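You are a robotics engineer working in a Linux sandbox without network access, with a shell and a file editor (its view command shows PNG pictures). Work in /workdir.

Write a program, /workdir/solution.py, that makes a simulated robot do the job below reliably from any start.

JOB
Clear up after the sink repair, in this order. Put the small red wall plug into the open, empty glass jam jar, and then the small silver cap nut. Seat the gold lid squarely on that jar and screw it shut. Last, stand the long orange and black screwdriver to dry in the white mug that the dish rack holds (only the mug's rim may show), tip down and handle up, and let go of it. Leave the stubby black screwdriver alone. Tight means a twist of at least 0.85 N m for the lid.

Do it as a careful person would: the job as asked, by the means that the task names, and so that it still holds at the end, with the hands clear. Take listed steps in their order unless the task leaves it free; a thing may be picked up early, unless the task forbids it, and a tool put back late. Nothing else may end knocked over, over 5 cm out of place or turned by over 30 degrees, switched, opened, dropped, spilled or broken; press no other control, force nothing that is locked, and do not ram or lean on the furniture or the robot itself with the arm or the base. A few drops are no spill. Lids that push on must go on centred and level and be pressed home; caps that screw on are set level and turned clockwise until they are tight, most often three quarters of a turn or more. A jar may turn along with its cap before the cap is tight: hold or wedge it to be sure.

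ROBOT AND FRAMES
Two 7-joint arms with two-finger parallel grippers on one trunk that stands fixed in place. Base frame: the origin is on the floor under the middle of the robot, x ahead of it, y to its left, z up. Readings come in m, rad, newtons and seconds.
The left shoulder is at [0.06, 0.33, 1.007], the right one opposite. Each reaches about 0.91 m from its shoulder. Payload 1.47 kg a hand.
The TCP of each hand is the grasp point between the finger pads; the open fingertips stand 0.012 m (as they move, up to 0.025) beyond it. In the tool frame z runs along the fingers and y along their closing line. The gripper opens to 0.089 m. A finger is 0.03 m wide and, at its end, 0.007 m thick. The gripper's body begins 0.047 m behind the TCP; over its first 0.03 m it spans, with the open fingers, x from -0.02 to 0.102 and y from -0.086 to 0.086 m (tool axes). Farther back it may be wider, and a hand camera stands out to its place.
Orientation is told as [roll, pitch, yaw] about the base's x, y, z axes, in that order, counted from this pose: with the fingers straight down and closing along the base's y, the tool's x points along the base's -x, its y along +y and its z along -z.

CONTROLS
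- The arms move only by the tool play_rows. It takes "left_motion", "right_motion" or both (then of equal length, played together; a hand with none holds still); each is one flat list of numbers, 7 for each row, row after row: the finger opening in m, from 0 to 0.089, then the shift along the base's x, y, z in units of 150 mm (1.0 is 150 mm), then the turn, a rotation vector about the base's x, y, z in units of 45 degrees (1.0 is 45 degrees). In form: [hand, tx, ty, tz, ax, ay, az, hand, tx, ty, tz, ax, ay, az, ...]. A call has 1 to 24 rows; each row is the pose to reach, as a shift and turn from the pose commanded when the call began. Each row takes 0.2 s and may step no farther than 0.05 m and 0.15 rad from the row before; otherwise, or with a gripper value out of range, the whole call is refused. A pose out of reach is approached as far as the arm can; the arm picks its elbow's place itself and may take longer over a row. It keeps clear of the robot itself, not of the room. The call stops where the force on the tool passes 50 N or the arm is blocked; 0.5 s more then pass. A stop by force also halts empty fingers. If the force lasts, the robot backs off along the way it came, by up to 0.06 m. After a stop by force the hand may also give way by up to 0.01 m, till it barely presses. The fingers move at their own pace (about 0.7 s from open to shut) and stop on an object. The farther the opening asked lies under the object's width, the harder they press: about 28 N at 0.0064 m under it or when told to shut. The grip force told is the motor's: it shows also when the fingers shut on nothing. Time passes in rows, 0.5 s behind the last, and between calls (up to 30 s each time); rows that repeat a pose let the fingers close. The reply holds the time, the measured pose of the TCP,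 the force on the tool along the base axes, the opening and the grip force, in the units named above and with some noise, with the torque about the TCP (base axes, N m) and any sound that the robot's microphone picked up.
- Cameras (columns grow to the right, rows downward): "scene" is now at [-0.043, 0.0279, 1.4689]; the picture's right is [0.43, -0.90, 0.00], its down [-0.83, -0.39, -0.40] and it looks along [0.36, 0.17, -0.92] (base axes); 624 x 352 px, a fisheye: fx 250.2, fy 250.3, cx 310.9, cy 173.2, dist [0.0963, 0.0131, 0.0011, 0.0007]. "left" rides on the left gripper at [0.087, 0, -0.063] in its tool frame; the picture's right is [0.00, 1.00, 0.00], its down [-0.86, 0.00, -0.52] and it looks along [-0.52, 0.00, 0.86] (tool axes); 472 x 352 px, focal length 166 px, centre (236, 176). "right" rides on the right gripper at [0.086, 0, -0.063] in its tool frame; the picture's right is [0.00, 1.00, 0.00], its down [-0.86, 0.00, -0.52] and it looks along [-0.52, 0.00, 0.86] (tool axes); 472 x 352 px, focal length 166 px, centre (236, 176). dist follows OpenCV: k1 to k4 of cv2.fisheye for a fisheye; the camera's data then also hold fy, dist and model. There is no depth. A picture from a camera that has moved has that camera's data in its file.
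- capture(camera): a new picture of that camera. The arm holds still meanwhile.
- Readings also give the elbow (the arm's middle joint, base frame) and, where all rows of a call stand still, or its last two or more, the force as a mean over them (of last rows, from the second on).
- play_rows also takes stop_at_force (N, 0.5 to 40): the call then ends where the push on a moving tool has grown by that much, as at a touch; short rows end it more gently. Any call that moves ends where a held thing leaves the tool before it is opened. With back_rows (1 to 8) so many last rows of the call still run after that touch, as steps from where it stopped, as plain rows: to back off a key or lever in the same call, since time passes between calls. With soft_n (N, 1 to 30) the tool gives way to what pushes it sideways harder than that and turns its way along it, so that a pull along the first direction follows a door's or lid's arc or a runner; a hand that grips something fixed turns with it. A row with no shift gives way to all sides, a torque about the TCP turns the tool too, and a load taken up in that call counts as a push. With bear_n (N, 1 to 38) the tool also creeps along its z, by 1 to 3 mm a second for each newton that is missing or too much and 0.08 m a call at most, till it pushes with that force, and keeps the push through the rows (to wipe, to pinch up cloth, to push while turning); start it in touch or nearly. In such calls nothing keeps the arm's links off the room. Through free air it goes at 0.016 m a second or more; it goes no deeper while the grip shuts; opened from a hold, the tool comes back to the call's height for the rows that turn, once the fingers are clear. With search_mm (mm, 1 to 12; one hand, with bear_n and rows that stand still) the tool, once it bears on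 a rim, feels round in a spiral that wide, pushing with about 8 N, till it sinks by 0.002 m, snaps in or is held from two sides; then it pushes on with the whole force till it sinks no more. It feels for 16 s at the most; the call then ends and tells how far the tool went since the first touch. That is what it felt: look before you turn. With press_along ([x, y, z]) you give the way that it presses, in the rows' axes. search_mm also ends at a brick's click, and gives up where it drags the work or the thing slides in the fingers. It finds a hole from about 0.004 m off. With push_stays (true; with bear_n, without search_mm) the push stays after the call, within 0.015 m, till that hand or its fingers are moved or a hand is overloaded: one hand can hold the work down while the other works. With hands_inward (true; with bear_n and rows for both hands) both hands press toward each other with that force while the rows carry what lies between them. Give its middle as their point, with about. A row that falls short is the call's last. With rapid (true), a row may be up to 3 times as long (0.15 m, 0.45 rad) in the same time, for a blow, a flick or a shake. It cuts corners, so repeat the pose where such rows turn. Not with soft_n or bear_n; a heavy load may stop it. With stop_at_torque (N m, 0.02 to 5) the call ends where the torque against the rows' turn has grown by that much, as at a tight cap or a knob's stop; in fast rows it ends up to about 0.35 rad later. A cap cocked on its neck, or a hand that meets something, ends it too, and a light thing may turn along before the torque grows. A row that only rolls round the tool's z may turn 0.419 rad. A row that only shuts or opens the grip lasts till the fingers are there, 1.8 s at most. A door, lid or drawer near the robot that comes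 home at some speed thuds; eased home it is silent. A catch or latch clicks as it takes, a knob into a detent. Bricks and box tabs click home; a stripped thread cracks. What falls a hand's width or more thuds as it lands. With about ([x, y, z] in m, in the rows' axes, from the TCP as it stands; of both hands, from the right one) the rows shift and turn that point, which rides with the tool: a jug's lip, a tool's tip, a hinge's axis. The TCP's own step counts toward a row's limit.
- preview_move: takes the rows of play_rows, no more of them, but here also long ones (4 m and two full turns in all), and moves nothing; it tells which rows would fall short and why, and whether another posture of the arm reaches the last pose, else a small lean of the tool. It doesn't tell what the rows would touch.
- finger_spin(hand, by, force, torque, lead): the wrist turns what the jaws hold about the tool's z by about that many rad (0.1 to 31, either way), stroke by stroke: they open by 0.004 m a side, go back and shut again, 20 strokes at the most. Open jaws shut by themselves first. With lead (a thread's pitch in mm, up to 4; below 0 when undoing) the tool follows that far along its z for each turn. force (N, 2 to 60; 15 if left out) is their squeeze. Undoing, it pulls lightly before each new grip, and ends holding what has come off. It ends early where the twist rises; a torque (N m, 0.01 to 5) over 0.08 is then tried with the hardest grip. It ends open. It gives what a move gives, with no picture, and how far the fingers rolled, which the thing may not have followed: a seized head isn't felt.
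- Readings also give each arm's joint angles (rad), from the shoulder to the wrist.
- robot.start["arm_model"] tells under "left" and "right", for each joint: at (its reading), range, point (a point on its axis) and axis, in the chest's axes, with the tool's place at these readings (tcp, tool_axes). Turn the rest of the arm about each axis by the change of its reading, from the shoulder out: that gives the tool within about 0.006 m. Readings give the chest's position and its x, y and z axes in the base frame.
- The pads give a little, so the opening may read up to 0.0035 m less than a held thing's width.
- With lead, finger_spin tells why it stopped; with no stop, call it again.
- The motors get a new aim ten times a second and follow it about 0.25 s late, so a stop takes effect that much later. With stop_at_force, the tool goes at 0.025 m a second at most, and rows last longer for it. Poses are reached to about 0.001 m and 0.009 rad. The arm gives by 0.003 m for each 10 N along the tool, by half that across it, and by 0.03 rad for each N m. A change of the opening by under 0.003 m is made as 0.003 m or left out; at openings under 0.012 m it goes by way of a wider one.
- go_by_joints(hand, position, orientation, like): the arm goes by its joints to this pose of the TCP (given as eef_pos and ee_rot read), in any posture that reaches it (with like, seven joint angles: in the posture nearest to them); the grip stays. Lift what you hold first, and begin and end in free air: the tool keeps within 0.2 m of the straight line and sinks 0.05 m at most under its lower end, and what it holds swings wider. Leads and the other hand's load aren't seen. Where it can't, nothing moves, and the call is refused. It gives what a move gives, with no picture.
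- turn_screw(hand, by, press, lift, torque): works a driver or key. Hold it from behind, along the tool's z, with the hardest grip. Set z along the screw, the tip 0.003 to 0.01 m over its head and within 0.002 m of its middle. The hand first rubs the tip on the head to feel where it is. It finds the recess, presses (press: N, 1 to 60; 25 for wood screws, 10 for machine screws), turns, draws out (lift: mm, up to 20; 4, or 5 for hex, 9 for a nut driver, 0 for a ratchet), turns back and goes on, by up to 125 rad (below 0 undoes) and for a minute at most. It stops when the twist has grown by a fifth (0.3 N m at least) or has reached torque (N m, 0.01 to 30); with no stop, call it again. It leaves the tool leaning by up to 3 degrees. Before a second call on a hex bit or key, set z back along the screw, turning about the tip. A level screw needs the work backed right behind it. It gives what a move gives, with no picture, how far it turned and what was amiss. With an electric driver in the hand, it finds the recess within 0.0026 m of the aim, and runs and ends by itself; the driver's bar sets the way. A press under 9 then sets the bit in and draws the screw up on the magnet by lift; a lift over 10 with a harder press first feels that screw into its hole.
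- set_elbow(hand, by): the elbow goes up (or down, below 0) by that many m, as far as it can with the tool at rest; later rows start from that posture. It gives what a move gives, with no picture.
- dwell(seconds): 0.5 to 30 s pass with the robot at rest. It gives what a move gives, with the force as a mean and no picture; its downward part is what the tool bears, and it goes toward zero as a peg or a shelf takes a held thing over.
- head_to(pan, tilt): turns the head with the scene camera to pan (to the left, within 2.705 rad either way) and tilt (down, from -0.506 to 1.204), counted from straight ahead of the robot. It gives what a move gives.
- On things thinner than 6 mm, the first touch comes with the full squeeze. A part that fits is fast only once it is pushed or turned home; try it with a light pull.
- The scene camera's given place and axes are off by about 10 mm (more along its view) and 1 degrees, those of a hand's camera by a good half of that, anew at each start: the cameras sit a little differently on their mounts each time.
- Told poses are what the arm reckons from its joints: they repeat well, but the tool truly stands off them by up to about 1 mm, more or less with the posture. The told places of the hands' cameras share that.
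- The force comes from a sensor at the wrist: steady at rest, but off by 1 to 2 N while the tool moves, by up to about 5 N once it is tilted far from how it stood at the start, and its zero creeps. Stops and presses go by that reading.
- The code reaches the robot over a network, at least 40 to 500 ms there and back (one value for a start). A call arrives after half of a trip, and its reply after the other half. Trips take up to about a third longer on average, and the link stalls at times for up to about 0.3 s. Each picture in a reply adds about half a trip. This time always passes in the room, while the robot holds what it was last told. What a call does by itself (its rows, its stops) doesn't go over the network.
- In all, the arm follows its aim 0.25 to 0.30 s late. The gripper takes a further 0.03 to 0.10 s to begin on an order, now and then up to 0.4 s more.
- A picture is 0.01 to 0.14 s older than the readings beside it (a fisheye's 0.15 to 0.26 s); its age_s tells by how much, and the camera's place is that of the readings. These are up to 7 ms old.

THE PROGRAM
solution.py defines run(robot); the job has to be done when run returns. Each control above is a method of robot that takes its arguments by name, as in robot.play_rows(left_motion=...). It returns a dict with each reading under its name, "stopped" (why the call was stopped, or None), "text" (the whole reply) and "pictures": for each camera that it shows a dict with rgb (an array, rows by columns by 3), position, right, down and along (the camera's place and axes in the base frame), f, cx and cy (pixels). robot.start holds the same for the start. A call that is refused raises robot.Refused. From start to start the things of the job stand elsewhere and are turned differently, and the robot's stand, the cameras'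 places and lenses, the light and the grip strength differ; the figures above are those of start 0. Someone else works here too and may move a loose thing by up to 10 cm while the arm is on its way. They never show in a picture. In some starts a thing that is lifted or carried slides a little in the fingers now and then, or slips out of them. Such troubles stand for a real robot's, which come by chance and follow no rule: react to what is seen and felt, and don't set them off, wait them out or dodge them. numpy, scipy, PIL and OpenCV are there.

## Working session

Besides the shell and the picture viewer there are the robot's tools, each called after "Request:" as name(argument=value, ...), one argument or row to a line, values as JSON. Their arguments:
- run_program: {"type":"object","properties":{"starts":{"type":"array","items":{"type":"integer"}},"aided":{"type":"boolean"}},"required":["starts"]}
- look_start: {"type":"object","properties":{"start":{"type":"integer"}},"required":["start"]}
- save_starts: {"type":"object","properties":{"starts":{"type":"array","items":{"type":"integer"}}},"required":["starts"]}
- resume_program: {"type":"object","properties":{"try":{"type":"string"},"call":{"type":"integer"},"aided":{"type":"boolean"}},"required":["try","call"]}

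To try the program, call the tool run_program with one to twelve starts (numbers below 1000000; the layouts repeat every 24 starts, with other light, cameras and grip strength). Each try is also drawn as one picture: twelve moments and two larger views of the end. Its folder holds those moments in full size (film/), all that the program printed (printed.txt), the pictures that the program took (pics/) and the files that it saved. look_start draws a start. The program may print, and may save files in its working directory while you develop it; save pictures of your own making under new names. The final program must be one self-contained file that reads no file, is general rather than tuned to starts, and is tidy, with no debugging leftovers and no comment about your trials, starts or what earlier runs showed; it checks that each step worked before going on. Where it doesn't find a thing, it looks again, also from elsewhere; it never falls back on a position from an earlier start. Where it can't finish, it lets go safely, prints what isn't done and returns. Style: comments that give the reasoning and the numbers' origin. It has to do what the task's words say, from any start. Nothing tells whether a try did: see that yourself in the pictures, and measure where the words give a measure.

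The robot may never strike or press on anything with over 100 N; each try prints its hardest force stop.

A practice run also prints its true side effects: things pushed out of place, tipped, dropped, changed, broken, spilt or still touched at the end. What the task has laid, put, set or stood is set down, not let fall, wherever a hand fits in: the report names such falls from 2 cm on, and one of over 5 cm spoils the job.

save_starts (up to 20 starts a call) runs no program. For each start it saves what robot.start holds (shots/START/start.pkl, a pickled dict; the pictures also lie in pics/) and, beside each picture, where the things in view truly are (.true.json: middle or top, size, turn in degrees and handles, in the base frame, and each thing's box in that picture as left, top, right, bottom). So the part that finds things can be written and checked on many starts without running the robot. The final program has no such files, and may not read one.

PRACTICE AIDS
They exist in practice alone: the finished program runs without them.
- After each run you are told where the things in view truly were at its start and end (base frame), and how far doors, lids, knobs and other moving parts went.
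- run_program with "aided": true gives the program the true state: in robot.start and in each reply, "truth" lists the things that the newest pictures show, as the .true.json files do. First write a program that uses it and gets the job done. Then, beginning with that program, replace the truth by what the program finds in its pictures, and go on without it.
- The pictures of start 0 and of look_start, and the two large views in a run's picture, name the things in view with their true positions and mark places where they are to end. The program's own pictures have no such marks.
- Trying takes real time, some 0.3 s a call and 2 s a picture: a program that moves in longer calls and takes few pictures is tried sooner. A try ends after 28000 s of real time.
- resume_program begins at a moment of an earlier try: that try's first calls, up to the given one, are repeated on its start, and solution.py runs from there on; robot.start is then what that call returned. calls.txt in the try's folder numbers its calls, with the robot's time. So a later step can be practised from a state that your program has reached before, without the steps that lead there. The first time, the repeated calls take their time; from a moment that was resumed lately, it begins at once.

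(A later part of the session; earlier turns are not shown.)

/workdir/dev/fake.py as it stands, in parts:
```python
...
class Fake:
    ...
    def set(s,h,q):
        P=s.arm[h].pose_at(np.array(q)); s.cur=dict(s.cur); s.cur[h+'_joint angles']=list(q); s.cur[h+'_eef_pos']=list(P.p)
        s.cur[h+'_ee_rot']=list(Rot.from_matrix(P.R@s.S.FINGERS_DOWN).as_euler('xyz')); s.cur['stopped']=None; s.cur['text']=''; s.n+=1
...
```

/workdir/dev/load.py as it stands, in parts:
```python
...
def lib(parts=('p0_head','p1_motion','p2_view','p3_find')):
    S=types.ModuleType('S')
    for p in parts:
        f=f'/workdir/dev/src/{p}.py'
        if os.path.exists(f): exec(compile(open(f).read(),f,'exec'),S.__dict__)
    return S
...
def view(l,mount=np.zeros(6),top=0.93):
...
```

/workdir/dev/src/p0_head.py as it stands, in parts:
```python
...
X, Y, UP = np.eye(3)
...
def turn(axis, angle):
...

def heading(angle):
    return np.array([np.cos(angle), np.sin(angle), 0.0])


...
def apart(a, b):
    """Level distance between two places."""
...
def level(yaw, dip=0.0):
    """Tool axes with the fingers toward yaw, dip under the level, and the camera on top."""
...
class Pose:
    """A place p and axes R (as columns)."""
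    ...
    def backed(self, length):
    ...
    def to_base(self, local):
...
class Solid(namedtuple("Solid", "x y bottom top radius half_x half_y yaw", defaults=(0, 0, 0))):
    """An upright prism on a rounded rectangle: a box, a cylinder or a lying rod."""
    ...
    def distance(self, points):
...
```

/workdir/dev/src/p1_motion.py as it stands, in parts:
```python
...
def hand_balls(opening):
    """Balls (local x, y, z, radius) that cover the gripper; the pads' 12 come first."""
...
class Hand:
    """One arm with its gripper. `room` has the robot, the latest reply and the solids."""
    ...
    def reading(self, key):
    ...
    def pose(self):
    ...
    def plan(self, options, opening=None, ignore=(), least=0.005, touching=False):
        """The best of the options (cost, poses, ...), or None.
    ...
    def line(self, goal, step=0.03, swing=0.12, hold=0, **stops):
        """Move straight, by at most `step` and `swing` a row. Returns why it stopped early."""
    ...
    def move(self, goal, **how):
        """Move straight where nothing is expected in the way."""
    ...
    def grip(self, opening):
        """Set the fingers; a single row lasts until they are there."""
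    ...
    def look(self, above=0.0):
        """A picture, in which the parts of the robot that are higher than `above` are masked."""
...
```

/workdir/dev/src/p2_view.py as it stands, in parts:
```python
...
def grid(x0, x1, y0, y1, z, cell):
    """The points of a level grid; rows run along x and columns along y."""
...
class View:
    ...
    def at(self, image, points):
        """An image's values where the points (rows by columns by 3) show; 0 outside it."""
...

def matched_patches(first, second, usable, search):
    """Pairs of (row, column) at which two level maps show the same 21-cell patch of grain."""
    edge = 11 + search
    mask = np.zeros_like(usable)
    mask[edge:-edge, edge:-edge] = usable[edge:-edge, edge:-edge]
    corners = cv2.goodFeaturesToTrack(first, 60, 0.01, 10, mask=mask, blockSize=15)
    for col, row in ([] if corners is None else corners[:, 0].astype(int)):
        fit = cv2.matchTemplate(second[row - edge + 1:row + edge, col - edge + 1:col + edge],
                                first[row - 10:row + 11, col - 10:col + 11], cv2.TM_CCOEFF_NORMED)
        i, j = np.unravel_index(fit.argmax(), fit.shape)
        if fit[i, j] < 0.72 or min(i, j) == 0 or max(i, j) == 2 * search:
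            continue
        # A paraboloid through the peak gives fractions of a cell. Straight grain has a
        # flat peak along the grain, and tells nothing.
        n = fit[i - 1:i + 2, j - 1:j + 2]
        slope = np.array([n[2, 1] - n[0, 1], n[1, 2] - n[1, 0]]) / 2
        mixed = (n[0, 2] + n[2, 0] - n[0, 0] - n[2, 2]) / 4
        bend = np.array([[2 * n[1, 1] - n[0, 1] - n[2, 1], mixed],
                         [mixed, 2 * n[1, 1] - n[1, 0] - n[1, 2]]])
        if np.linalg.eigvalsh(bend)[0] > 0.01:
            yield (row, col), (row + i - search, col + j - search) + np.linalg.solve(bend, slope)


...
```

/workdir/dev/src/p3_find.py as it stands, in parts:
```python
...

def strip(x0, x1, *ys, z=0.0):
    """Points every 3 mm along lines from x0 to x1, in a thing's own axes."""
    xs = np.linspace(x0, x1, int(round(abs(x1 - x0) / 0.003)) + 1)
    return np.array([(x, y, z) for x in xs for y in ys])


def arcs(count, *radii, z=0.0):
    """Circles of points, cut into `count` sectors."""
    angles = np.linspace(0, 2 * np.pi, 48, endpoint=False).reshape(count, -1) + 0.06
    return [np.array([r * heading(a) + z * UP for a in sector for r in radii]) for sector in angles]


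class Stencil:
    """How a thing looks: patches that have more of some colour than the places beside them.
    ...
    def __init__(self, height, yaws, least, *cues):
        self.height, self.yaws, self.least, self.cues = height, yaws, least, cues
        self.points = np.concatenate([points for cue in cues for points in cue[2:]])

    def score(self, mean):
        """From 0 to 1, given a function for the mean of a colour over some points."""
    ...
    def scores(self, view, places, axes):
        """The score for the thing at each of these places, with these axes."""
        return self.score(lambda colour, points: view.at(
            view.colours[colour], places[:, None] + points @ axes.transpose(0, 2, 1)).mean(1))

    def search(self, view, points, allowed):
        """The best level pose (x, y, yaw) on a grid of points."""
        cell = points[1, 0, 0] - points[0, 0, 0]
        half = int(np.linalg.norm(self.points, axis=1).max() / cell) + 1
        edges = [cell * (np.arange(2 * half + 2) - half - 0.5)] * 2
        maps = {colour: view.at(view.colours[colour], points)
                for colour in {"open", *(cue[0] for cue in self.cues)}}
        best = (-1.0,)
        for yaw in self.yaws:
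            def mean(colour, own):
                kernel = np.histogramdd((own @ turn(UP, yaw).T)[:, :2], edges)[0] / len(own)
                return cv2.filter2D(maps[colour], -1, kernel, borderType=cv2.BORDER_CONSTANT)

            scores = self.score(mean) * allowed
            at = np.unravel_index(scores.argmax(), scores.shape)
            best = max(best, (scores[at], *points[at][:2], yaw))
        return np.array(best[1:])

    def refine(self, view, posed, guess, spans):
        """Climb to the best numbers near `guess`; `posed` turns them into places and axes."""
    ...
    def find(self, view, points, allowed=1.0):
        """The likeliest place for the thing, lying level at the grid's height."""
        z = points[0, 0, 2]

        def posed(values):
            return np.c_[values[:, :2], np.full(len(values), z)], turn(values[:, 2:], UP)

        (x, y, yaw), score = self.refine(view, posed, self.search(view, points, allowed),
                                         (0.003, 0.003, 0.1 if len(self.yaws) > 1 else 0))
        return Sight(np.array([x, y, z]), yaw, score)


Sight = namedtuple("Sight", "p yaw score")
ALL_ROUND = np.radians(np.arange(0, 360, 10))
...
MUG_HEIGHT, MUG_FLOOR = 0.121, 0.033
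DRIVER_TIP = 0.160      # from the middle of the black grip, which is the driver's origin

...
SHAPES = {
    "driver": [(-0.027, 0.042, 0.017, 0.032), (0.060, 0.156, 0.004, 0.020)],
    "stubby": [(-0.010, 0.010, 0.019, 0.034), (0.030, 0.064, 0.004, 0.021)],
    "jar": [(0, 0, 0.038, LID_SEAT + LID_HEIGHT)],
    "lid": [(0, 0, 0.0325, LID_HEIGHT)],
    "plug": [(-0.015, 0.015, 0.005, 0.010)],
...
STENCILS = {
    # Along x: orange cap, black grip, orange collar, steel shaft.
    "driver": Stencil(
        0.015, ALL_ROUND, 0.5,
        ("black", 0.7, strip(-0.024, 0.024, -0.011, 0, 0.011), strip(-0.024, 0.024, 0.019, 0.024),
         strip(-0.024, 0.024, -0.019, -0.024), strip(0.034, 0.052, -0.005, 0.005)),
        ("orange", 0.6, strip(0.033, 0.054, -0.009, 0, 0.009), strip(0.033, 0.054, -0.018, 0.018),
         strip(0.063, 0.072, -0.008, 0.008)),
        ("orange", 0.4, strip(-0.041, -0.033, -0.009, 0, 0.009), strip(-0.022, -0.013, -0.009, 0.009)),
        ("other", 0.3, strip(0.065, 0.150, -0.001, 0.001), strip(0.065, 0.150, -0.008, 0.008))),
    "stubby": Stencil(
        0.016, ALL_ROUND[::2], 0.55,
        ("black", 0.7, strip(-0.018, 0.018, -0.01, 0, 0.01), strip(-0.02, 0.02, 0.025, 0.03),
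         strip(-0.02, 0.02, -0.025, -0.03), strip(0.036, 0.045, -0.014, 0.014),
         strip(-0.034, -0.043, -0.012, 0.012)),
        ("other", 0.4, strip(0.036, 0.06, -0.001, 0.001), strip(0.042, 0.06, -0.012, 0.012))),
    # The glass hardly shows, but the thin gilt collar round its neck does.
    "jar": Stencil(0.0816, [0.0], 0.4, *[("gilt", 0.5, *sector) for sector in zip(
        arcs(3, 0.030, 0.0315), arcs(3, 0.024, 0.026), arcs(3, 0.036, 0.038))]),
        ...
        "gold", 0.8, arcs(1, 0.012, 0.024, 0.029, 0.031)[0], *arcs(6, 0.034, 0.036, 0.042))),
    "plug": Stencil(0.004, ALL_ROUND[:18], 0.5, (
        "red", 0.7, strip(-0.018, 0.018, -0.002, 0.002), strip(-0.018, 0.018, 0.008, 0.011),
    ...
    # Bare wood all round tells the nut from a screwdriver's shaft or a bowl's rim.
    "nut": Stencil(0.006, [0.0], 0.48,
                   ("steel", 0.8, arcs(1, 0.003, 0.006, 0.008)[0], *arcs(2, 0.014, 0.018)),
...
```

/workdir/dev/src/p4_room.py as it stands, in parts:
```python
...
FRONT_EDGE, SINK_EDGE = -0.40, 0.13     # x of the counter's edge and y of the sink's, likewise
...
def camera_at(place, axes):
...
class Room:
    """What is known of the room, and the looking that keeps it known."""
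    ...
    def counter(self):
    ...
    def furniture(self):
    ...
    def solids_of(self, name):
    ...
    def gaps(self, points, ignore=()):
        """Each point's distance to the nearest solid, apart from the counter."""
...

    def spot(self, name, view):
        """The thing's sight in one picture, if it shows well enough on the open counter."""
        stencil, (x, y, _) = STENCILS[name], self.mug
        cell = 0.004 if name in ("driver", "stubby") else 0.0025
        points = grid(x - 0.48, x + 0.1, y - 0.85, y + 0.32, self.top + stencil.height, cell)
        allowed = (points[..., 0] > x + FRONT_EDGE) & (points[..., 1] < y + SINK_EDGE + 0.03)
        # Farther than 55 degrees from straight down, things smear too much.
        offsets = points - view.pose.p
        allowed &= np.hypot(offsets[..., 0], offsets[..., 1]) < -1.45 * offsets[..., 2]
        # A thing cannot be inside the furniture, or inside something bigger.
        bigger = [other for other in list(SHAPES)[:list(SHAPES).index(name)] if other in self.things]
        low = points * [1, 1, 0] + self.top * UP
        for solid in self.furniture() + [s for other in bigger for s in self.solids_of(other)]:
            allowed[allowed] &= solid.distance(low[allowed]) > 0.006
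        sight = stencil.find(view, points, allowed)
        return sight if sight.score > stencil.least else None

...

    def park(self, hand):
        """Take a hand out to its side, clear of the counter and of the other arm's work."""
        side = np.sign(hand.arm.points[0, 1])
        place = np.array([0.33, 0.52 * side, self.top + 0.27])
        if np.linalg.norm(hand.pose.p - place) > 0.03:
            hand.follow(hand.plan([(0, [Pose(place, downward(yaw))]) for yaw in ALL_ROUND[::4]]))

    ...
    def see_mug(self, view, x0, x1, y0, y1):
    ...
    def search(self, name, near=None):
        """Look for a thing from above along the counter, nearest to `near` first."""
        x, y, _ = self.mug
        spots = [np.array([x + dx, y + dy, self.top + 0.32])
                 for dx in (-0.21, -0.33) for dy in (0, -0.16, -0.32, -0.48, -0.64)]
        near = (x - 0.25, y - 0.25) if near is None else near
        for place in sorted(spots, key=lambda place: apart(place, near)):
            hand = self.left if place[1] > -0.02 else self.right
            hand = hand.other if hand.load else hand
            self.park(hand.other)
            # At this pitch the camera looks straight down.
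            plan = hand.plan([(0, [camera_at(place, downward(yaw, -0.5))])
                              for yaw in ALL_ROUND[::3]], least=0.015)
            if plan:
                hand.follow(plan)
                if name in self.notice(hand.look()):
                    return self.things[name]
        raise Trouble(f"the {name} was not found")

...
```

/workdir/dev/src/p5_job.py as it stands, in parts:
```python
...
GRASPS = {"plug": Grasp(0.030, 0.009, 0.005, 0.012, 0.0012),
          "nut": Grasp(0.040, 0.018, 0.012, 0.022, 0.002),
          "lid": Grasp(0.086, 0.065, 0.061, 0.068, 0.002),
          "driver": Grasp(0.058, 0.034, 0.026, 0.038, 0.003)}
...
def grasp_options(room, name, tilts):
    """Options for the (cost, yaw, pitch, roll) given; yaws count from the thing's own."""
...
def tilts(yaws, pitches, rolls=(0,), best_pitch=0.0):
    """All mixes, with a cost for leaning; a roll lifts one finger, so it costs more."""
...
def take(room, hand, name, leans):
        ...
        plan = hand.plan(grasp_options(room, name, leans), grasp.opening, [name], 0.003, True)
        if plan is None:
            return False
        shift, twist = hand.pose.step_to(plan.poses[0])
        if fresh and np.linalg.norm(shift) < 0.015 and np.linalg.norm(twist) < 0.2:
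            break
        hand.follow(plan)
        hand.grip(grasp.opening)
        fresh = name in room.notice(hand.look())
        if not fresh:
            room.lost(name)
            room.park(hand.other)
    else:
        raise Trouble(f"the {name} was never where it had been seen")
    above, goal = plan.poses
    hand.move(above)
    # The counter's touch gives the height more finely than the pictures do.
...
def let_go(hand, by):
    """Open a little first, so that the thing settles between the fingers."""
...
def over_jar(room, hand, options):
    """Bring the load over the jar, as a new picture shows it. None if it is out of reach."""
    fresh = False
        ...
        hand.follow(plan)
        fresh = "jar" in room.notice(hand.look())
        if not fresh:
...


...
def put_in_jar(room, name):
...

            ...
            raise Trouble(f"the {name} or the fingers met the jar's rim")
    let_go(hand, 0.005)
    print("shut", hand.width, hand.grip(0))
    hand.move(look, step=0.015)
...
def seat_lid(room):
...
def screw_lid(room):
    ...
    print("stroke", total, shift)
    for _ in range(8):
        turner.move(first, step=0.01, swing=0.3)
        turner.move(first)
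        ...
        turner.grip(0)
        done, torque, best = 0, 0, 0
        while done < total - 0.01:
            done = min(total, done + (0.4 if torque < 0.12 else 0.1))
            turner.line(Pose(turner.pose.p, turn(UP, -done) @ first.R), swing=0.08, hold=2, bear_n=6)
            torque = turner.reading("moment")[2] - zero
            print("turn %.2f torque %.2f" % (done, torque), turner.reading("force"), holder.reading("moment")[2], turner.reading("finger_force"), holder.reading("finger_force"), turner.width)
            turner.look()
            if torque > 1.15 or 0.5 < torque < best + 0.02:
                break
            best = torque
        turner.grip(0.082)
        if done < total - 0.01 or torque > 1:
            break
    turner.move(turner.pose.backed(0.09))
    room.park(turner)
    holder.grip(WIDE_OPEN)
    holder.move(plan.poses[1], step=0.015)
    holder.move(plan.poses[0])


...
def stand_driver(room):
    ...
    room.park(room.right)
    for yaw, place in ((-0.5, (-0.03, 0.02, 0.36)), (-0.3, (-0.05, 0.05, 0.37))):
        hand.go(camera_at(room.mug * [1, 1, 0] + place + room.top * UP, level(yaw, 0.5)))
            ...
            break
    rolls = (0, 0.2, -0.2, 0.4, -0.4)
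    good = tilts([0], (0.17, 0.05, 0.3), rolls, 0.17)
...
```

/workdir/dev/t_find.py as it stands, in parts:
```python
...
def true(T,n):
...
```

```bash
cd /workdir; python3 - <<'E'
p='dev/src/p3_find.py'; s=open(p).read()
s=s.replace('''def strip(x0, x1, *ys, z=0.0):
    """Points every 3 mm along lines from x0 to x1, in a thing's own axes."""
    xs = np.linspace(x0, x1, int(round(abs(x1 - x0) / 0.003)) + 1)
    return np.array([(x, y, z) for x in xs for y in ys])


def arcs(count, *radii, z=0.0):
    """Circles of points, cut into `count` sectors."""
    angles = np.linspace(0, 2 * np.pi, 48, endpoint=False).reshape(count, -1) + 0.06
    return [np.array([r * heading(a) + z * UP for a in sector for r in radii]) for sector in angles]
''','''def strip(x0, x1, *ys, rod=0.0):
    """Points every 3 mm along lines from x0 to x1, draped over a rod of that radius."""
    xs = np.linspace(x0, x1, int(round(abs(x1 - x0) / 0.003)) + 1)
    return np.array([(x, y, np.sqrt(max(rod ** 2 - y ** 2, 0))) for x in xs for y in ys])


def arcs(count, *radii):
    """Circles of points, cut into `count` sectors."""
    angles = np.linspace(0, 2 * np.pi, 48, endpoint=False).reshape(count, -1) + 0.06
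    return [np.array([r * heading(a) for a in sector for r in radii]) for sector in angles]
''')
s=s.replace('''        """The score for the thing at each of these places, with these axes."""
''','''        """The score for the thing at each of these places, with these axes."""
        if len(self.yaws) > 1:      # a rod: its stencil rolls round to face the camera
            side = unit(np.cross(view.pose.p - places, axes[..., 0]))
            axes = np.stack([axes[..., 0], side, np.cross(axes[..., 0], side)], -1)
''')
s=s.replace('''        (x, y, yaw), score = self.refine(view, posed, self.search(view, points, allowed),
                                         (0.003, 0.003, 0.1 if len(self.yaws) > 1 else 0))''','''        # The search is flat, so it is off by more the higher the stencil is draped.
        span = 0.003 + 0.25 * self.points[:, 2].max()
        (x, y, yaw), score = self.refine(view, posed, self.search(view, points, allowed),
                                         (span, span, 0.1 if len(self.yaws) > 1 else 0))''')
a=s.index('    "driver": Stencil('); b=s.index('    # The glass hardly shows')
s=s[:a]+'''    "driver": Stencil(
        0.015, ALL_ROUND, 0.5,
        ("black", 0.7, strip(-0.027, 0.027, -0.01, 0, 0.01, rod=0.015),
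         strip(-0.024, 0.024, 0.019, 0.024), strip(-0.024, 0.024, -0.019, -0.024),
         strip(0.031, 0.040, -0.005, 0.005, rod=0.012)),
        ("orange", 0.6, strip(0.031, 0.055, -0.007, 0, 0.007, rod=0.011),
         strip(0.033, 0.054, -0.018, 0.018), strip(0.066, 0.075, -0.008, 0.008)),
        ("orange", 0.5, strip(-0.037, -0.031, -0.008, 0, 0.008, rod=0.015),
         strip(-0.027, -0.021, -0.008, 0, 0.008, rod=0.016)),
        ("other", 0.3, strip(0.070, 0.150, -0.001, 0.001), strip(0.070, 0.150, -0.008, 0.008))),
    "stubby": Stencil(
        0.016, ALL_ROUND[::2], 0.55,
        ("black", 0.7, strip(-0.018, 0.018, -0.01, 0, 0.01), *arcs(3, 0.034, 0.040)),
        ("other", 0.8, strip(-0.018, 0.018, -0.01, 0, 0.01), *arcs(8, 0.042, 0.048)),
        ("other", 0.4, strip(0.036, 0.06, -0.001, 0.001), strip(0.042, 0.06, -0.012, 0.012))),
'''+s[b:]
open(p,'w').write(s)
p='dev/src/p0_head.py'; s=open(p).read()
s=s.replace('''def heading(angle):''','''def unit(vectors):
    return vectors / np.linalg.norm(vectors, axis=-1, keepdims=True)


def heading(angle):''')
open(p,'w').write(s)
p='dev/src/p4_room.py'; s=open(p).read()
a=s.index('    def spot(self'); b=s.index('    def park(self')
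s=s[:a]+'''    def spot(self, name, view, near=None):
        """The thing's sight in one picture: close to `near`, or anywhere on the open counter."""
        stencil, (x, y, _) = STENCILS[name], self.mug
        cell = 0.004 if name in ("driver", "stubby") else 0.0025
        if near is None:
            area = x - 0.48, x + 0.1, y - 0.85, y + 0.32
        else:
            area = np.repeat(near[:2], 2) + np.tile([-1, 1], 2) * (stencil.reach + 0.025)
        points = grid(*area, self.top + stencil.height, cell)
        allowed = ((points[..., 0] > x + FRONT_EDGE) & (points[..., 1] < y + SINK_EDGE + 0.03)
                   & view.covers(points))
        if near is not None:
            allowed &= np.linalg.norm(points - near, axis=-1) < 0.022
        # A thing cannot be inside the furniture, or inside something bigger.
        bigger = [other for other in list(SHAPES)[:list(SHAPES).index(name)] if other in self.things]
        low = points * [1, 1, 0] + self.top * UP
        for solid in self.furniture() + [s for other in bigger for s in self.solids_of(other)]:
            allowed[allowed] &= solid.distance(low[allowed]) > 0.006
        if not allowed.any():
            return None
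        sight = stencil.find(view, points, allowed)
        # It takes more to believe in a new place than to bear out a known one.
        return sight if sight.score > stencil.least - 0.12 * (near is not None) else None

    def notice(self, view, wanted=None):
        """Bring what one picture shows up to date; returns whether it shows the wanted thing."""
        seen = set()
        for name in [name for name in SHAPES if name in self.loose]:
            old = self.things.get(name)
            sight = old and self.spot(name, view, old.p)
            if sight:
                # An obstacle keeps its best sight; a target needs the latest.
                self.things[name] = sight if name == wanted or sight.score > old.score else old
            elif not old or view.covers(old.p[None, None]):
                sight = self.spot(name, view)
                if sight and (not old or name == wanted or sight.score > 0.7):
                    self.things[name] = sight
            if sight:
                seen.add(name)
        return wanted in seen

'''+s[b:]
s=s.replace("if name in self.notice(hand.look()):","if self.notice(hand.look(), name):")
open(p,'w').write(s)
p='dev/src/p3_find.py'; s=open(p).read()
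s=s.replace('''for points in cue[2:]])
''','''for points in cue[2:]])
        self.reach = np.linalg.norm(self.points, axis=1).max()
''').replace("half = int(np.linalg.norm(self.points, axis=1).max() / cell) + 1","half = int(self.reach / cell) + 1")
open(p,'w').write(s)
p='dev/src/p2_view.py'; s=open(p).read()
s=s.replace('''

def matched_patches(''','''
    def covers(self, points):
        """Which points are in plain view. Beyond 55 degrees from straight down, things smear."""
        offsets = points - self.pose.p
        return ((np.hypot(offsets[..., 0], offsets[..., 1]) < -1.45 * offsets[..., 2])
                & (self.at(self.open, points) > 0.5))


def matched_patches(''')
open(p,'w').write(s)
p='dev/src/p5_job.py'; s=open(p).read()
s=s.replace("fresh = name in room.notice(hand.look())","fresh = room.notice(hand.look(), name)").replace('fresh = "jar" in room.notice(hand.look())','fresh = room.notice(hand.look(), "jar")')
open(p,'w').write(s)
E
cat > dev/t_det.py <<'E'
"""t_det.py names runglob [step]: true / false scores through Room.spot"""
import sys,os,json,time; sys.path.insert(0,'/workdir/dev')
from load import *
S=lib(('p0_head','p1_motion','p2_view','p3_find','p4_room','p5_job'))
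NAMES={'plug':'wall plug','nut':'cap nut','lid':'lid','jar':'empty jam jar','driver':'cross screwdriver','stubby':'stubby screwdriver'}
LAY=pickle.load(open('/workdir/dev/layouts.pkl','rb'))
def sight(n,t):
    yaw=np.radians(t['yaw']+(90 if n=='plug' else 0)); p=np.array(t['centre'],float)
    p-=S.heading(yaw)*{'driver':0.058,'stubby':0.0185}.get(n,0); p[2]=0.93+S.STENCILS[n].height
    return S.Sight(p,yaw,1)
def views(d):
    L=pickle.load(open(d+'/log.pkl','rb')); n=int(d.split('start')[1])%24
    if os.path.exists(d+'/cal.pkl'):
        C=pickle.load(open(d+'/cal.pkl','rb')); M={h:C[h][0] for h in C}; mug=np.r_[LAY[n]['mug'],1.05] if n in LAY else None
    else:
        M={l[1]:l[7] for l in L}; mug=L[-1][11]
    if mug is None: return
    T={}
    for l in L[::-1]:
        for t in l[3] or []: T[t['name']]=t
    for i,l in enumerate(L):
        for t in l[3] or []: T[t['name']]=t
        if l[0] in('far','near','find_mug','stand_driver','screw_lid','see_lid_on_jar'): continue
        v=view(l,M[l[1]]); v.id=f'{d[-11:]}#{l[9] if len(l)>9 else i}'
        room=object.__new__(S.Room); room.top=0.93; room.mug=mug
        on=lambda k,t:t['centre'][2]<(0.985 if k=='jar' else 0.95) and (k=='jar' or S.apart(t['centre'],T['empty jam jar']['centre'])>0.04)
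        room.things={k:sight(k,T[nm]) for k,nm in NAMES.items() if nm in T and on(k,T[nm])}
        yield v,room
if __name__=='__main__':
    names=sys.argv[1].split(','); step=int(sys.argv[3]) if len(sys.argv)>3 else 1; R={n:([],[]) for n in names}; k=0
    for n in names: S.STENCILS[n].least=-1
    for d in sorted(glob.glob('/workdir/runs/'+sys.argv[2])):
        if not os.path.exists(d+'/log.pkl'): continue
        for v,room in views(d):
            k+=1
            if k%step: continue
            for n in names:
                t=room.things.get(n)
                if t and v.covers(t.p[None,None]):
                    s=room.spot(n,v,t.p)
                    if s:
                        e=(s.p-t.p)@S.turn(S.UP,t.yaw if n=='driver' else 0); dy=(s.yaw-t.yaw+np.pi/2)%np.pi-np.pi/2
                        R[n][0].append((s.score,e[0]*1000,e[1]*1000,np.degrees(dy),v.id,v.tag))
                f0=room.furniture
                if t: room.furniture=lambda:f0()+[S.Solid(*t.p[:2],0,2,0.05 if n in('driver','stubby','lid','jar') else 0.025)]
                s=room.spot(n,v); room.furniture=f0
                if s and (not t or S.apart(s.p,t.p)>0.02): R[n][1].append((round(s.score,2),v.id,(s.p-room.mug)[:2].round(2).tolist()))
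    for n in names:
        T,F=R[n]; A=np.array([t[:4] for t in T]); g=A[:,0]>0.45
        print(n,len(A),'score pct',np.percentile(A[:,0],[5,15,50,90]).round(2),'err mean',A[g,1:].mean(0).round(1),'sd',A[g,1:].std(0).round(1),'max',np.abs(A[g,1:]).max(0).round(1))
        print('  take views:',[(t[4],round(t[0],2),round(t[1],1),round(t[2],1)) for t in sorted(T) if t[5] in('take','over_jar')][:6])
        print('  false',sorted(F)[::-1][:6])
E
(timeout 560 python3 dev/t_det.py driver '01[0-5]_*' 2 > /tmp/a.txt 2>&1 &  timeout 560 python3 dev/t_det.py stubby,plug,nut,jar,lid '01[0-5]_*' 1 > /tmp/b.txt 2>&1; wait; cat /tmp/a.txt /tmp/b.txt | sed 's/np.float64//g')
```

```text
driver 85 score pct [0.15 0.56 0.87 0.9 ] err mean [ 1.9 -0.1  0. ] sd [1.6 3.  4.6] max [ 7.1 12.2 18.1]
  take views: [('/013_start0#144', 0.11, (5.6), (-18.9)), ('/013_start0#81', 0.39, (-2.4), (-6.8)), ('/013_start0#193', 0.41, (-3.1), (-6.3)), ('/014_start0#60', 0.56, (1.2), (-1.3)), ('/013_start0#123', 0.66, (-0.0), (-3.4)), ('/013_start0#116', 0.67, (-0.6), (-4.7))]
  false [(0.43, '/014_start0#69', [-0.23, -0.04]), (0.4, '011_start12#1', [-0.24, -0.01]), (0.4, '/015_start0#69', [-0.22, -0.04]), (0.37, '/013_start0#67', [-0.23, -0.02]), (0.35, '011_start23#1', [-0.22, -0.01]), (0.35, '011_start21#1', [-0.24, -0.0])]
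stubby 152 score pct [0.18 0.46 0.78 0.84] err mean [0.3 0.3 2.7] sd [ 4.1  2.8 16.6] max [18.2 13.9 86.1]
  take views: [('/015_start0#80', 0.79, (-1.2), (1.8)), ('/014_start0#78', 0.83, (1.8), (1.0)), ('/015_start0#78', 0.83, (1.9), (0.8)), ('/014_start0#43', 0.84, (-3.2), (1.2)), ('/013_start0#43', 0.84, (-3.8), (0.1)), ('/013_start0#59', 0.84, (-3.6), (1.2))]
  false [(0.7, '011_start12#14', [-0.4, -0.29]), (0.67, '011_start19#14', [-0.4, -0.28]), (0.66, '011_start12#15', [-0.4, -0.32]), (0.64, '/015_start0#32', [-0.4, -0.35]), (0.64, '/014_start0#32', [-0.4, -0.35]), (0.63, '/013_start0#32', [-0.4, -0.35])]
plug 200 score pct [0.61 0.76 0.86 0.89] err mean [ 0.6 -0.2  0.6] sd [1.5 1.7 1.6] max [14.3 16.8 10.5]
  take views: [('015_start13#68', 0.0, (8.5), (6.0)), ('015_start13#60', 0.5, (14.3), (-16.8)), ('015_start13#48', 0.84, (-0.5), (-0.2)), ('015_start13#35', 0.87, (1.2), (-0.4)), ('/013_start0#35', 0.88, (0.9), (0.4)), ('015_start13#57', 0.88, (0.5), (-0.7))]
  false [(0.75, '/013_start0#228', [-0.25, -0.2]), (0.72, '/011_start4#10', [-0.4, -0.52]), (0.71, '011_start23#11', [-0.4, -0.5]), (0.71, '/013_start0#179', [-0.28, -0.19]), (0.68, '011_start21#11', [-0.39, -0.5]), (0.68, '/013_start0#74', [-0.26, -0.16])]
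nut 204 score pct [0.59 0.67 0.75 0.8 ] err mean [-1.2 -0.6 21. ] sd [ 1.2  1.  29.8] max [ 5.   5.1 77. ]
  take views: [('/015_start0#52', 0.66, (0.3), (0.3)), ('/013_start0#51', 0.66, (1.0), (-0.8)), ('/014_start0#52', 0.67, (1.2), (0.4)), ('015_start13#40', 0.69, (-0.8), (-0.5)), ('/015_start0#43', 0.74, (-2.3), (0.2)), ('/013_start0#43', 0.75, (-2.0), (-0.4))]
  false [(0.75, '/013_start0#88', [-0.24, -0.21]), (0.75, '/013_start0#179', [-0.24, -0.16]), (0.75, '/013_start0#130', [-0.24, -0.16]), (0.72, '/013_start0#95', [-0.25, -0.19]), (0.71, '/013_start0#102', [-0.25, -0.19]), (0.71, '/011_start8#13', [-0.33, -0.49])]
jar 152 score pct [0.   0.28 0.78 0.92] err mean [ -0.1   0.2 -12.2] sd [ 0.7  0.9 49.4] max [ 2.1  3.8 87. ]
  take views: [('015_start13#40', 0.15, (0.5), (1.2)), ('015_start13#48', 0.7, (0.1), (0.2)), ('015_start13#68', 0.86, (0.2), (-0.2)), ('/015_start0#60', 0.9, (-0.8), (0.8)), ('/014_start0#60', 0.91, (-0.5), (0.8)), ('/013_start0#59', 0.91, (-0.6), (0.1))]
  false [(0.15, '/011_start4#13', [-0.24, -0.28]), (0.14, '011_start19#10', [-0.13, -0.25]), (0.14, '/013_start0#109', [-0.25, -0.15]), (0.14, '/011_start3#15', [-0.13, -0.26]), (0.13, '/015_start0#80', [-0.31, -0.25]), (0.12, '011_start23#14', [-0.36, -0.28])]
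lid 259 score pct [0.61 0.67 0.75 0.8 ] err mean [-0.2 -0.   0. ] sd [1.1 1.  0. ] max [10.6  6.6  0. ]
  take views: [('015_start13#40', 0.28, (13.5), (4.4)), ('/013_start0#51', 0.32, (-9.5), (-18.7)), ('/015_start0#52', 0.34, (-9.6), (-18.8)), ('/014_start0#52', 0.34, (-10.4), (-18.4)), ('015_start13#48', 0.54, (-10.6), (0.2)), ('/014_start0#43', 0.74, (-0.3), (0.5))]
  false [(0.46, '/013_start0#67', [-0.27, -0.19]), (0.32, '/013_start0#137', [-0.27, -0.19]), (0.31, '/013_start0#74', [-0.27, -0.19]), (0.26, '/013_start0#81', [-0.27, -0.19]), (0.26, '/013_start0#186', [-0.27, -0.19]), (0.24, '/013_start0#193', [-0.29, -0.21])]
```

```bash
cd /workdir; mv runs/013_start0/log.pkl runs/013_start0/log.bad; python3 - <<'E'
p='dev/src/p4_room.py'; s=open(p).read()
s=s.replace("((points[..., 0] > x + FRONT_EDGE) & (points[..., 1] < y + SINK_EDGE + 0.03)\n                   & view.covers(points))","((points[..., 0] > x + FRONT_EDGE + 0.017) & (points[..., 1] < y + SINK_EDGE + 0.03)\n                   & view.covers(points))")
open(p,'w').write(s)
p='dev/t_det.py'; s=open(p).read()
s=s.replace("g=A[:,0]>0.45","g=A[:,0]>float(os.environ.get('G',0.6))")
s=s.replace("        print('  false'","        if os.environ.get('V'): print([(t[4][-10:],round(t[0],2),round(t[1],1),round(t[2],1),round(t[3],1)) for t in sorted(T,key=lambda t:-abs(t[1])-abs(t[2])) if t[0]>0.6][:12])\n        print('  false'")
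open(p,'w').write(s)
E
(V=1 G=0.75 timeout 560 python3 dev/t_det.py driver '01[0-5]_*' 1 > /tmp/a.txt 2>&1 &  timeout 560 python3 dev/t_det.py stubby,plug,nut '01[0-5]_*' 1 > /tmp/b.txt 2>&1; wait; cat /tmp/a.txt /tmp/b.txt | sed 's/np.float64//g' | grep -v "take views")
```

```text
driver 156 score pct [0.28 0.56 0.87 0.9 ] err mean [ 2.   0.4 -0.7] sd [1.5 1.9 2.1] max [8.4 4.7 7.3]
[('start20#14', 0.63, (7.0), (20.9), (-7.7)), ('_start20#1', 0.66, (7.1), (12.0), (-4.2)), ('start18#12', 0.75, (5.3), (-7.9), (2.6)), ('_start8#14', 0.8, (8.4), (4.1), (-1.3)), ('_start8#13', 0.82, (7.0), (2.8), (-1.9)), ('1_start8#3', 0.83, (4.1), (4.7), (-1.8)), ('start18#13', 0.79, (4.8), (-3.5), (-0.9)), ('_start19#3', 0.83, (4.0), (4.1), (-0.8)), ('_start20#0', 0.71, (6.1), (-1.7), (-12.8)), ('start12#14', 0.6, (4.6), (-2.9), (-21.1)), ('_start0#28', 0.8, (3.5), (-3.9), (-7.3)), ('start13#35', 0.87, (2.8), (4.2), (-0.2))]
  false [(0.45, '/014_start0#5', [-0.24, -0.01]), (0.43, '/014_start0#69', [-0.23, -0.04]), (0.4, '011_start12#1', [-0.24, -0.01]), (0.4, '/015_start0#69', [-0.22, -0.04]), (0.39, '011_start23#0', [-0.21, -0.0]), (0.39, '/015_start0#5', [-0.23, -0.01])]
stubby 116 score pct [0.01 0.4  0.79 0.84] err mean [-0.5  0.5  0.5] sd [ 3.5  2.8 18.2] max [15.7 13.9 86.1]
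  false [(0.54, '011_start20#2', [-0.13, -0.35]), (0.51, '/015_start0#80', [-0.19, -0.44]), (0.51, '/014_start0#30', [-0.31, -0.03]), (0.49, '/010_start2#15', [-0.12, -0.34]), (0.47, '011_start21#2', [-0.12, -0.33]), (0.46, '011_start12#2', [-0.08, -0.33])]
plug 189 score pct [0.59 0.77 0.86 0.89] err mean [ 0.5 -0.1  0.4] sd [1.2 1.3 1.3] max [7.  8.2 4.7]
  false [(0.57, '/010_start2#11', [-0.16, -0.25]), (0.54, '012_start13#22', [-0.37, -0.05]), (0.54, '011_start18#11', [-0.34, -0.03]), (0.53, '011_start23#10', [-0.35, -0.13]), (0.53, '011_start18#10', [-0.35, -0.03]), (0.52, '011_start21#12', [-0.28, -0.11])]
nut 189 score pct [0.58 0.67 0.75 0.8 ] err mean [-1.2 -0.7 19.5] sd [ 1.2  1.1 30.4] max [ 5.   5.1 77. ]
  false [(0.71, '/011_start8#13', [-0.33, -0.49]), (0.67, '/011_start8#12', [-0.33, -0.49]), (0.62, '011_start21#5', [-0.28, -0.39]), (0.62, '/010_start2#5', [-0.32, 0.14]), (0.59, '/010_start2#13', [-0.32, -0.49]), (0.58, '/014_start0#11', [-0.34, -0.4])]
```

```bash
cd /workdir; python3 - <<'E'
p='dev/src/p3_find.py'; s=open(p).read()
s=s.replace('Stencil(0.004, ALL_ROUND[:18], 0.5,','Stencil(0.004, ALL_ROUND[:18], 0.6,').replace("0.016, ALL_ROUND[::2], 0.55,","0.016, ALL_ROUND[::2], 0.6,").replace("0.015, ALL_ROUND, 0.5,","0.015, ALL_ROUND, 0.58,").replace('Stencil(0.006, [0.0], 0.48,','Stencil(0.006, [0.0], 0.52,').replace("DRIVER_TIP = 0.160","DRIVER_TIP = 0.158")
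open(p,'w').write(s)
p='dev/src/p4_room.py'; s=open(p).read()
s=s.replace("solid.distance(low[allowed]) > 0.006","solid.distance(low[allowed]) > (0.016 if name == \"nut\" else 0.006)")
open(p,'w').write(s)
p='dev/src/p5_job.py'; s=open(p).read()
a=s.index("    for _ in range(8):\n        turner.move(first"); b=s.index("    turner.move(turner.pose.backed(0.09))")
s=s[:a]+'''    best = 0
    for _ in range(14):
        turner.move(first, step=0.01, swing=0.3)
        turner.move(first)
        zero = turner.reading("moment")[2]
        turner.grip(0)
        done, torque, log = 0, 0, []
        while done < total - 0.01 and torque < 1.0:
            done = min(total, done + (0.3 if max(best, torque) < 0.15 else 0.06))
            turner.line(Pose(turner.pose.p, turn(UP, -done) @ first.R), swing=0.08, hold=2, bear_n=4)
            torque = turner.reading("moment")[2] - zero
            log.append(round(torque, 2))
            best = max(best, torque)
        print("stroke", *log)
        turner.look()
        turner.grip(0.082)
        if best >= 1.0 or best > 0.7 and _ > 5:
            break
'''+s[b:]
a=s.index("    for yaw, place in ((-0.5"); b=s.index("    rolls = (0, 0.2")
s=s[:a]+'''    hand.follow(hand.plan([(back + abs(yaw + 0.4), [camera_at(
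        room.mug * [1, 1, 0] + [-back, 0.03, room.top + 0.33 + 0.5 * back], level(yaw, dip))])
        for back in (0.04, 0.08, 0.12, 0.16) for yaw in (-0.7, -0.4, -0.1) for dip in (0.4, 0.6)], least=0.012))
    sight = room.see_mug(hand.look(), *(np.repeat(room.mug[:2], 2) + [-0.1, 0.1, -0.1, 0.1]))
    print("mug", room.mug, sight)
    if sight:
        room.mug = sight.p
'''+s[b:]
s=s.replace('''    let_go(hand, 0.005)
    print("shut"''','''    hand.look()
    let_go(hand, 0.005)
    print("shut"''')
open(p,'w').write(s)
E
cat > dev/t_plan.py <<'E'
"""offline: whole job with a kinematic robot and perfect sight.  t_plan.py layouts [-v]"""
import sys,os,json,time,io,contextlib; sys.path.insert(0,'/workdir/dev')
from load import *
from fake import Fake
NAMES={'plug':'wall plug','nut':'cap nut','lid':'lid','jar':'empty jam jar','driver':'cross screwdriver','stubby':'stubby screwdriver'}
def layouts():
    out={}
    for n in range(24):
        T={}
        for m in (n,n+24,n+48):
            for f in glob.glob(f'/workdir/shots/{m}/pics/*.true.json'):
                for t in json.load(open(f))['things']: T[t['name']]=t
        for k,ref in (('lid',(0.47,0.01)),('stubby screwdriver',(0.44,-0.26)),('dip bowl',(0.655,-0.255)),('dish rack',(0.782,0.127)),(None,None)):
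            if k in T: off=np.array(T[k]['centre'][:2])-ref; break
        else: off=np.array([0.1,-0.1])
        d={k:(T[v]['centre'][:2],T[v]['yaw']) for k,v in NAMES.items() if v in T}
        d.setdefault('lid',(list(off+[0.47,0.01]),0)); d.setdefault('stubby',(list(off+[0.44,-0.26]),0)); d.setdefault('nut',(list(off+[0.55,-0.06]),0))
        d['mug']=list(off+[0.735,0.2]); out[n]=d
    return out
if not os.path.exists('/workdir/dev/layouts2.pkl'): pickle.dump(layouts(),open('/workdir/dev/layouts2.pkl','wb'))
LAY=pickle.load(open('/workdir/dev/layouts2.pkl','rb'))
def setup(n,verbose=False,jitter=None):
    S=lib(sorted(f[:-3] for f in os.listdir('/workdir/dev/src') if f.endswith('.py')))
    R=Fake(S,n,verbose); room=S.Room(R); d=LAY[n]; room.mug=np.r_[d['mug'],1.051]; room.surveyed=True
    for k in NAMES:
        yaw=np.radians(d[k][1]+(90 if k=='plug' else 0)); p=np.r_[d[k][0],0.93+S.STENCILS[k].height]-S.heading(yaw)*{'driver':0.058,'stubby':0.0185}.get(k,0)
        room.things[k]=S.Sight(p,yaw,0.9)
    exec(open('/workdir/dev/stubs.py').read(),dict(S=S,R=R,room=room,np=np))
    return S,R,room
def job(n,verbose=False,prep=None):
    S,R,room=setup(n,verbose); out=[]; t=time.process_time()
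    if prep: prep(S,room)
    room.park(room.left)
    f0=S.Hand.follow; worst=[0]
    def follow(h,plan):
        if plan: worst[0]=max(worst[0],plan.cost)
        f0(h,plan)
    S.Hand.follow=follow; ld=S.lay_down
    def lay(*a,**k): out.append('LAY'); return ld(*a,**k)
    S.lay_down=lay
    for what,step in (('plug',lambda:S.put_in_jar(room,'plug')),('nut',lambda:S.put_in_jar(room,'nut')),('seat',lambda:S.seat_lid(room)),('screw',lambda:S.screw_lid(room)),('driver',lambda:S.stand_driver(room))):
        worst[0]=0
        try:
            with contextlib.redirect_stdout(sys.stdout if verbose else io.StringIO()): step()
            out.append(f'{what} {worst[0]:.1f}')
        except S.Trouble as e:
            import traceback; fr=[f for f in traceback.extract_tb(e.__traceback__) if 'p5' in f.filename or 'p6' in f.filename][-1]
            out.append(f'{what} FAIL({fr.name}:{fr.lineno} {str(e)[:32]})')
            for h in(room.left,room.right): h.load=None; R.set(h.name,R.start[h.name+'_joint angles'])
            room.reply=R.cur; room.things.pop(what,None)
    print(n,np.round(LAY[n]['mug'],2),' | '.join(out),f'calls {R.n} cpu {time.process_time()-t:.0f}',flush=True)
if __name__=='__main__':
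    for n in (range(24) if sys.argv[1]=='all' else range(int(sys.argv[1][1]),24,2) if sys.argv[1][0]=='h' else map(int,sys.argv[1].split(','))): job(n,'-v' in sys.argv)
E
cat > dev/stubs.py <<'E'
S.Hand.look=lambda s,*a:None
S.Room.notice=lambda s,v,w=None:True
S.Room.see_mug=lambda s,*a:S.Sight(s.mug,0,1)
S.see_lid_on_jar=lambda room,hand:room.things['jar'].p
def feel(s,goal,*a,**k): s.line(goal); return 0.0
S.Hand.feel=feel
pr=R.play_rows
def play(**kw):
    r=pr(**kw)
    for h in(room.left,room.right):
        if h.name+'_motion' in kw:
            p=np.array(r[h.name+'_eef_pos']); w=r[h.name+'_grip_width']
            if h.load: w=max(w,h.load.width)
            for k,t in room.things.items():
                if S.apart(p,t.p)<0.02 and p[2]<(0.97 if k!='jar' else 1.0): w=max(w,S.GRASPS[k].closed if k in S.GRASPS else 0.074)
            if h.load is None and h.asked==0 and abs(p[2]-1.04)<0.004 and S.apart(p,room.things['jar'].p)<0.01:
                w=0.064; r[h.name+'_moment']=[0,0,r[h.name+'_moment'][2]+0.15]
            elif h.asked>0: r[h.name+'_moment']=[0,0,0]
            r[h.name+'_grip_width']=w
    return r
R.play_rows=play; R.dwell=lambda **k:R.cur
E
cat > dev/planall.sh <<'E'
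#!/bin/bash
cd /workdir; export OMP_NUM_THREADS=1 OPENBLAS_NUM_THREADS=1
python3 dev/t_plan.py h0 > /tmp/a.txt 2>&1 & python3 dev/t_plan.py h1 > /tmp/b.txt 2>&1; wait; cat /tmp/a.txt /tmp/b.txt | sort -n
E
chmod +x dev/planall.sh; python3 dev/t_plan.py 0 && dev/planall.sh
```

```text
0 [0.74 0.2 ] plug 0.2 | nut 0.1 | seat 0.1 | screw 1.6 | driver 1.2 calls 86 cpu 5
0 [0.74 0.2 ] plug 0.2 | nut 0.1 | seat 0.1 | screw 1.6 | driver 1.2 calls 86 cpu 4
1 [0.78 0.15] plug 0.5 | nut 2.0 | seat 0.2 | screw 1.5 | driver 1.4 calls 86 cpu 5
2 [0.84 0.1 ] plug 1.4 | nut 0.2 | seat 0.2 | screw 1.4 | driver 2.0 calls 93 cpu 9
3 [0.84 0.15] plug 0.4 | nut 1.1 | seat 0.4 | screw 1.4 | driver 1.9 calls 89 cpu 6
4 [0.84 0.15] plug 0.5 | nut 1.2 | seat 0.3 | screw 2.0 | LAY | driver 1.3 calls 101 cpu 7
5 [0.78 0.15] plug 1.1 | nut 1.5 | seat 0.3 | screw 1.4 | driver 1.4 calls 86 cpu 7
6 [0.74 0.1 ] plug 0.2 | nut 0.2 | seat 0.1 | screw 1.5 | driver 1.2 calls 85 cpu 5
7 [0.84 0.1 ] plug 0.2 | nut 0.2 | seat 0.1 | screw 1.5 | driver 1.6 calls 87 cpu 5
8 [0.84 0.1 ] plug 0.6 | nut 1.0 | seat 0.1 | screw 1.5 | driver 1.8 calls 88 cpu 6
9 [0.78 0.15] plug 0.2 | nut 0.5 | seat 0.2 | screw 1.4 | driver 1.2 calls 87 cpu 6
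10 [0.78 0.15] plug FAIL(fetch:151 no hand can bring the plug to th) | nut 0.9 | seat 0.1 | screw 1.5 | driver 1.0 calls 78 cpu 5
11 [0.78 0.15] plug 2.2 | nut 1.3 | seat 0.4 | screw 1.4 | driver 1.1 calls 87 cpu 7
12 [0.74 0.15] plug 1.5 | nut 0.2 | seat 0.2 | screw 1.3 | driver 1.1 calls 86 cpu 5
13 [0.78 0.15] plug 0.1 | nut 0.2 | seat 0.1 | screw 1.5 | LAY | driver 2.0 calls 104 cpu 7
14 [0.78 0.15] plug 0.8 | nut 0.2 | seat 0.2 | screw 1.4 | driver 2.1 calls 87 cpu 4
15 [0.84 0.1 ] plug FAIL(fetch:151 no hand can bring the plug to th) | nut 0.5 | seat 0.1 | screw 1.4 | driver 1.6 calls 77 cpu 4
16 [0.78 0.15] plug 1.0 | nut 0.3 | seat 0.2 | screw 1.4 | driver 1.2 calls 87 cpu 5
17 [0.78 0.15] plug 0.3 | nut 0.8 | seat 0.2 | screw 1.4 | driver 1.2 calls 87 cpu 5
18 [0.74 0.1 ] plug 0.3 | nut 0.3 | seat 0.2 | screw 1.4 | driver 2.9 calls 86 cpu 4
19 [0.74 0.15] plug 1.7 | nut 0.4 | seat 0.4 | screw 1.5 | driver 1.3 calls 89 cpu 4
20 [0.78 0.2 ] plug 0.4 | nut 0.3 | seat 0.2 | screw 1.0 | driver 2.1 calls 91 cpu 6
21 [0.78 0.15] plug 1.2 | nut 1.3 | seat 0.2 | screw 1.9 | driver 1.2 calls 87 cpu 5
22 [0.78 0.15] plug 1.4 | nut 0.1 | seat 0.1 | screw 1.4 | driver 1.1 calls 86 cpu 4
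23 [0.78 0.15] plug 0.2 | nut 0.3 | seat 0.1 | screw 1.1 | driver 2.4 calls 88 cpu 4
```

```bash
cd /workdir; python3 - <<'E'
import sys; sys.path.insert(0,'dev')
from t_plan import *
for n in (5,7,9,10,11,14,15,16,17,22):
    d=LAY[n]; print(n,' '.join(f"{k}:{np.round(np.array(v[0])-d['mug']+[0.735,0.2],3)}{v[1]:.0f}" for k,v in d.items() if k in('plug','nut','jar','driver')),np.round(d['mug'],3))
for n in (10,15):
    S,R,room=setup(n)
    for o in S.grasp_options(room,'plug',S.tilts((0,np.pi),(0,0.3,-0.3,0.5,-0.5),(0,0.2,-0.2))):
        sh=S.hand_balls(0.03); g=[(room.gaps(p.to_base(sh[:,:3]),['plug'])-sh[:,3]) for p in o[1]]
        if min(g[0].min(),g[1].min())>-0.002: print(n,round(o[0],2),np.round(S.Rotation.from_matrix(o[1][0].R@S.FINGERS_DOWN).as_euler('xyz'),2),[round(x.min(),4) for x in g],sh[g[1].argmin()],[h.plan([o],0.03,['plug'],0.003,True) is not None for h in(room.left,room.right)])
E
```

```text
5 plug:[0.487 0.085]-145 nut:[0.536 0.192]-27 jar:[ 0.426 -0.166]96 driver:[0.38  0.173]-81 [0.785 0.15 ]
7 plug:[0.369 0.038]-147 nut:[0.4   0.155]-49 jar:[ 0.463 -0.098]102 driver:[0.47 0.24]0 [0.835 0.1  ]
9 plug:[0.365 0.083]40 nut:[0.469 0.111]66 jar:[ 0.429 -0.129]93 driver:[0.47 0.19]0 [0.785 0.15 ]
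10 plug:[0.414 0.017]-169 nut:[0.549 0.104]-65 jar:[ 0.381 -0.115]8 driver:[0.481 0.207]8 [0.785 0.15 ]
11 plug:[0.583 0.137]-58 nut:[ 0.415 -0.022]91 jar:[ 0.434 -0.158]-57 driver:[0.454 0.188]-1 [0.785 0.15 ]
14 plug:[0.442 0.102]60 nut:[0.393 0.074]156 jar:[ 0.444 -0.141]-93 driver:[0.542 0.172]114 [0.785 0.15 ]
15 plug:[ 0.496 -0.015]148 jar:[ 0.412 -0.119]30 driver:[0.47 0.24]0 nut:[ 0.55 -0.06]0 [0.835 0.1  ]
16 plug:[0.48  0.128]-70 nut:[ 0.537 -0.072]-124 jar:[ 0.431 -0.121]-28 driver:[0.47 0.19]0 [0.785 0.15 ]
17 plug:[0.401 0.055]22 nut:[ 0.465 -0.051]-19 jar:[ 0.396 -0.128]119 driver:[0.47 0.19]0 [0.785 0.15 ]
22 plug:[0.533 0.016]139 nut:[0.377 0.049]151 jar:[ 0.437 -0.093]130 driver:[0.528 0.198]103 [0.785 0.15 ]
10 0.0 [ 0.    0.   -1.38] [np.float64(0.0714), np.float64(-0.0012)] [-0.011  0.019  0.021  0.004] [False, False]
10 0.6 [ 0.2   0.   -1.38] [np.float64(0.0718), np.float64(0.0002)] [-0.011  0.019  0.021  0.004] [False, False]
10 0.6 [-0.2   0.   -1.38] [np.float64(0.07), np.float64(-0.002)] [-0.011  0.019  0.021  0.004] [False, False]
10 0.6 [ 0.   -0.3  -1.38] [np.float64(0.0755), np.float64(-0.0008)] [-0.011  0.019  0.021  0.004] [False, False]
10 1.2 [ 0.2  -0.3  -1.38] [np.float64(0.0869), np.float64(0.0042)] [-0.011  0.019  0.021  0.004] [True, False]
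10 0.6 [-0.    0.3  -1.38] [np.float64(0.0442), np.float64(-0.0015)] [-0.011  0.019  0.021  0.004] [False, False]
10 1.2 [ 0.2   0.3  -1.38] [np.float64(0.0379), np.float64(0.0007)] [-0.011  0.019  0.021  0.004] [False, False]
10 1.0 [-0.   -0.5  -1.38] [np.float64(0.0643), np.float64(0.0008)] [-0.011  0.019  0.021  0.004] [False, False]
10 1.6 [ 0.2  -0.5  -1.38] [np.float64(0.0721), np.float64(0.0086)] [-0.011  0.019  0.021  0.004] [True, False]
10 1.6 [-0.2  -0.5  -1.38] [np.float64(0.0641), np.float64(-0.0006)] [-0.011  0.019  0.021  0.004] [False, False]
10 1.0 [ 0.    0.5  -1.38] [np.float64(0.02), np.float64(-0.0017)] [-0.011  0.019  0.021  0.004] [False, False]
10 0.0 [0.   0.   1.76] [np.float64(0.0546), np.float64(-0.0012)] [ 0.011 -0.019  0.021  0.004] [False, False]
10 0.6 [0.2  0.   1.76] [np.float64(0.07), np.float64(-0.002)] [ 0.011 -0.019  0.021  0.004] [False, False]
10 0.6 [ 0.   -0.3   1.76] [np.float64(0.0241), np.float64(-0.0015)] [ 0.011 -0.019  0.021  0.004] [False, False]
10 0.6 [0.   0.3  1.76] [np.float64(0.0755), np.float64(-0.0008)] [ 0.011 -0.019  0.021  0.004] [False, False]
10 1.2 [-0.2   0.3   1.76] [np.float64(0.0869), np.float64(0.0042)] [ 0.011 -0.019  0.021  0.004] [True, False]
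10 1.0 [-0.   -0.5   1.76] [np.float64(0.0117), np.float64(-0.0017)] [ 0.011 -0.019  0.021  0.004] [False, False]
10 1.0 [0.   0.5  1.76] [np.float64(0.0777), np.float64(0.0008)] [ 0.011 -0.019  0.021  0.004] [False, False]
10 1.6 [0.2  0.5  1.76] [np.float64(0.0729), np.float64(-0.0006)] [ 0.011 -0.019  0.021  0.004] [False, False]
10 1.6 [-0.2   0.5   1.76] [np.float64(0.0899), np.float64(0.0086)] [ 0.011 -0.019  0.021  0.004] [True, False]
```

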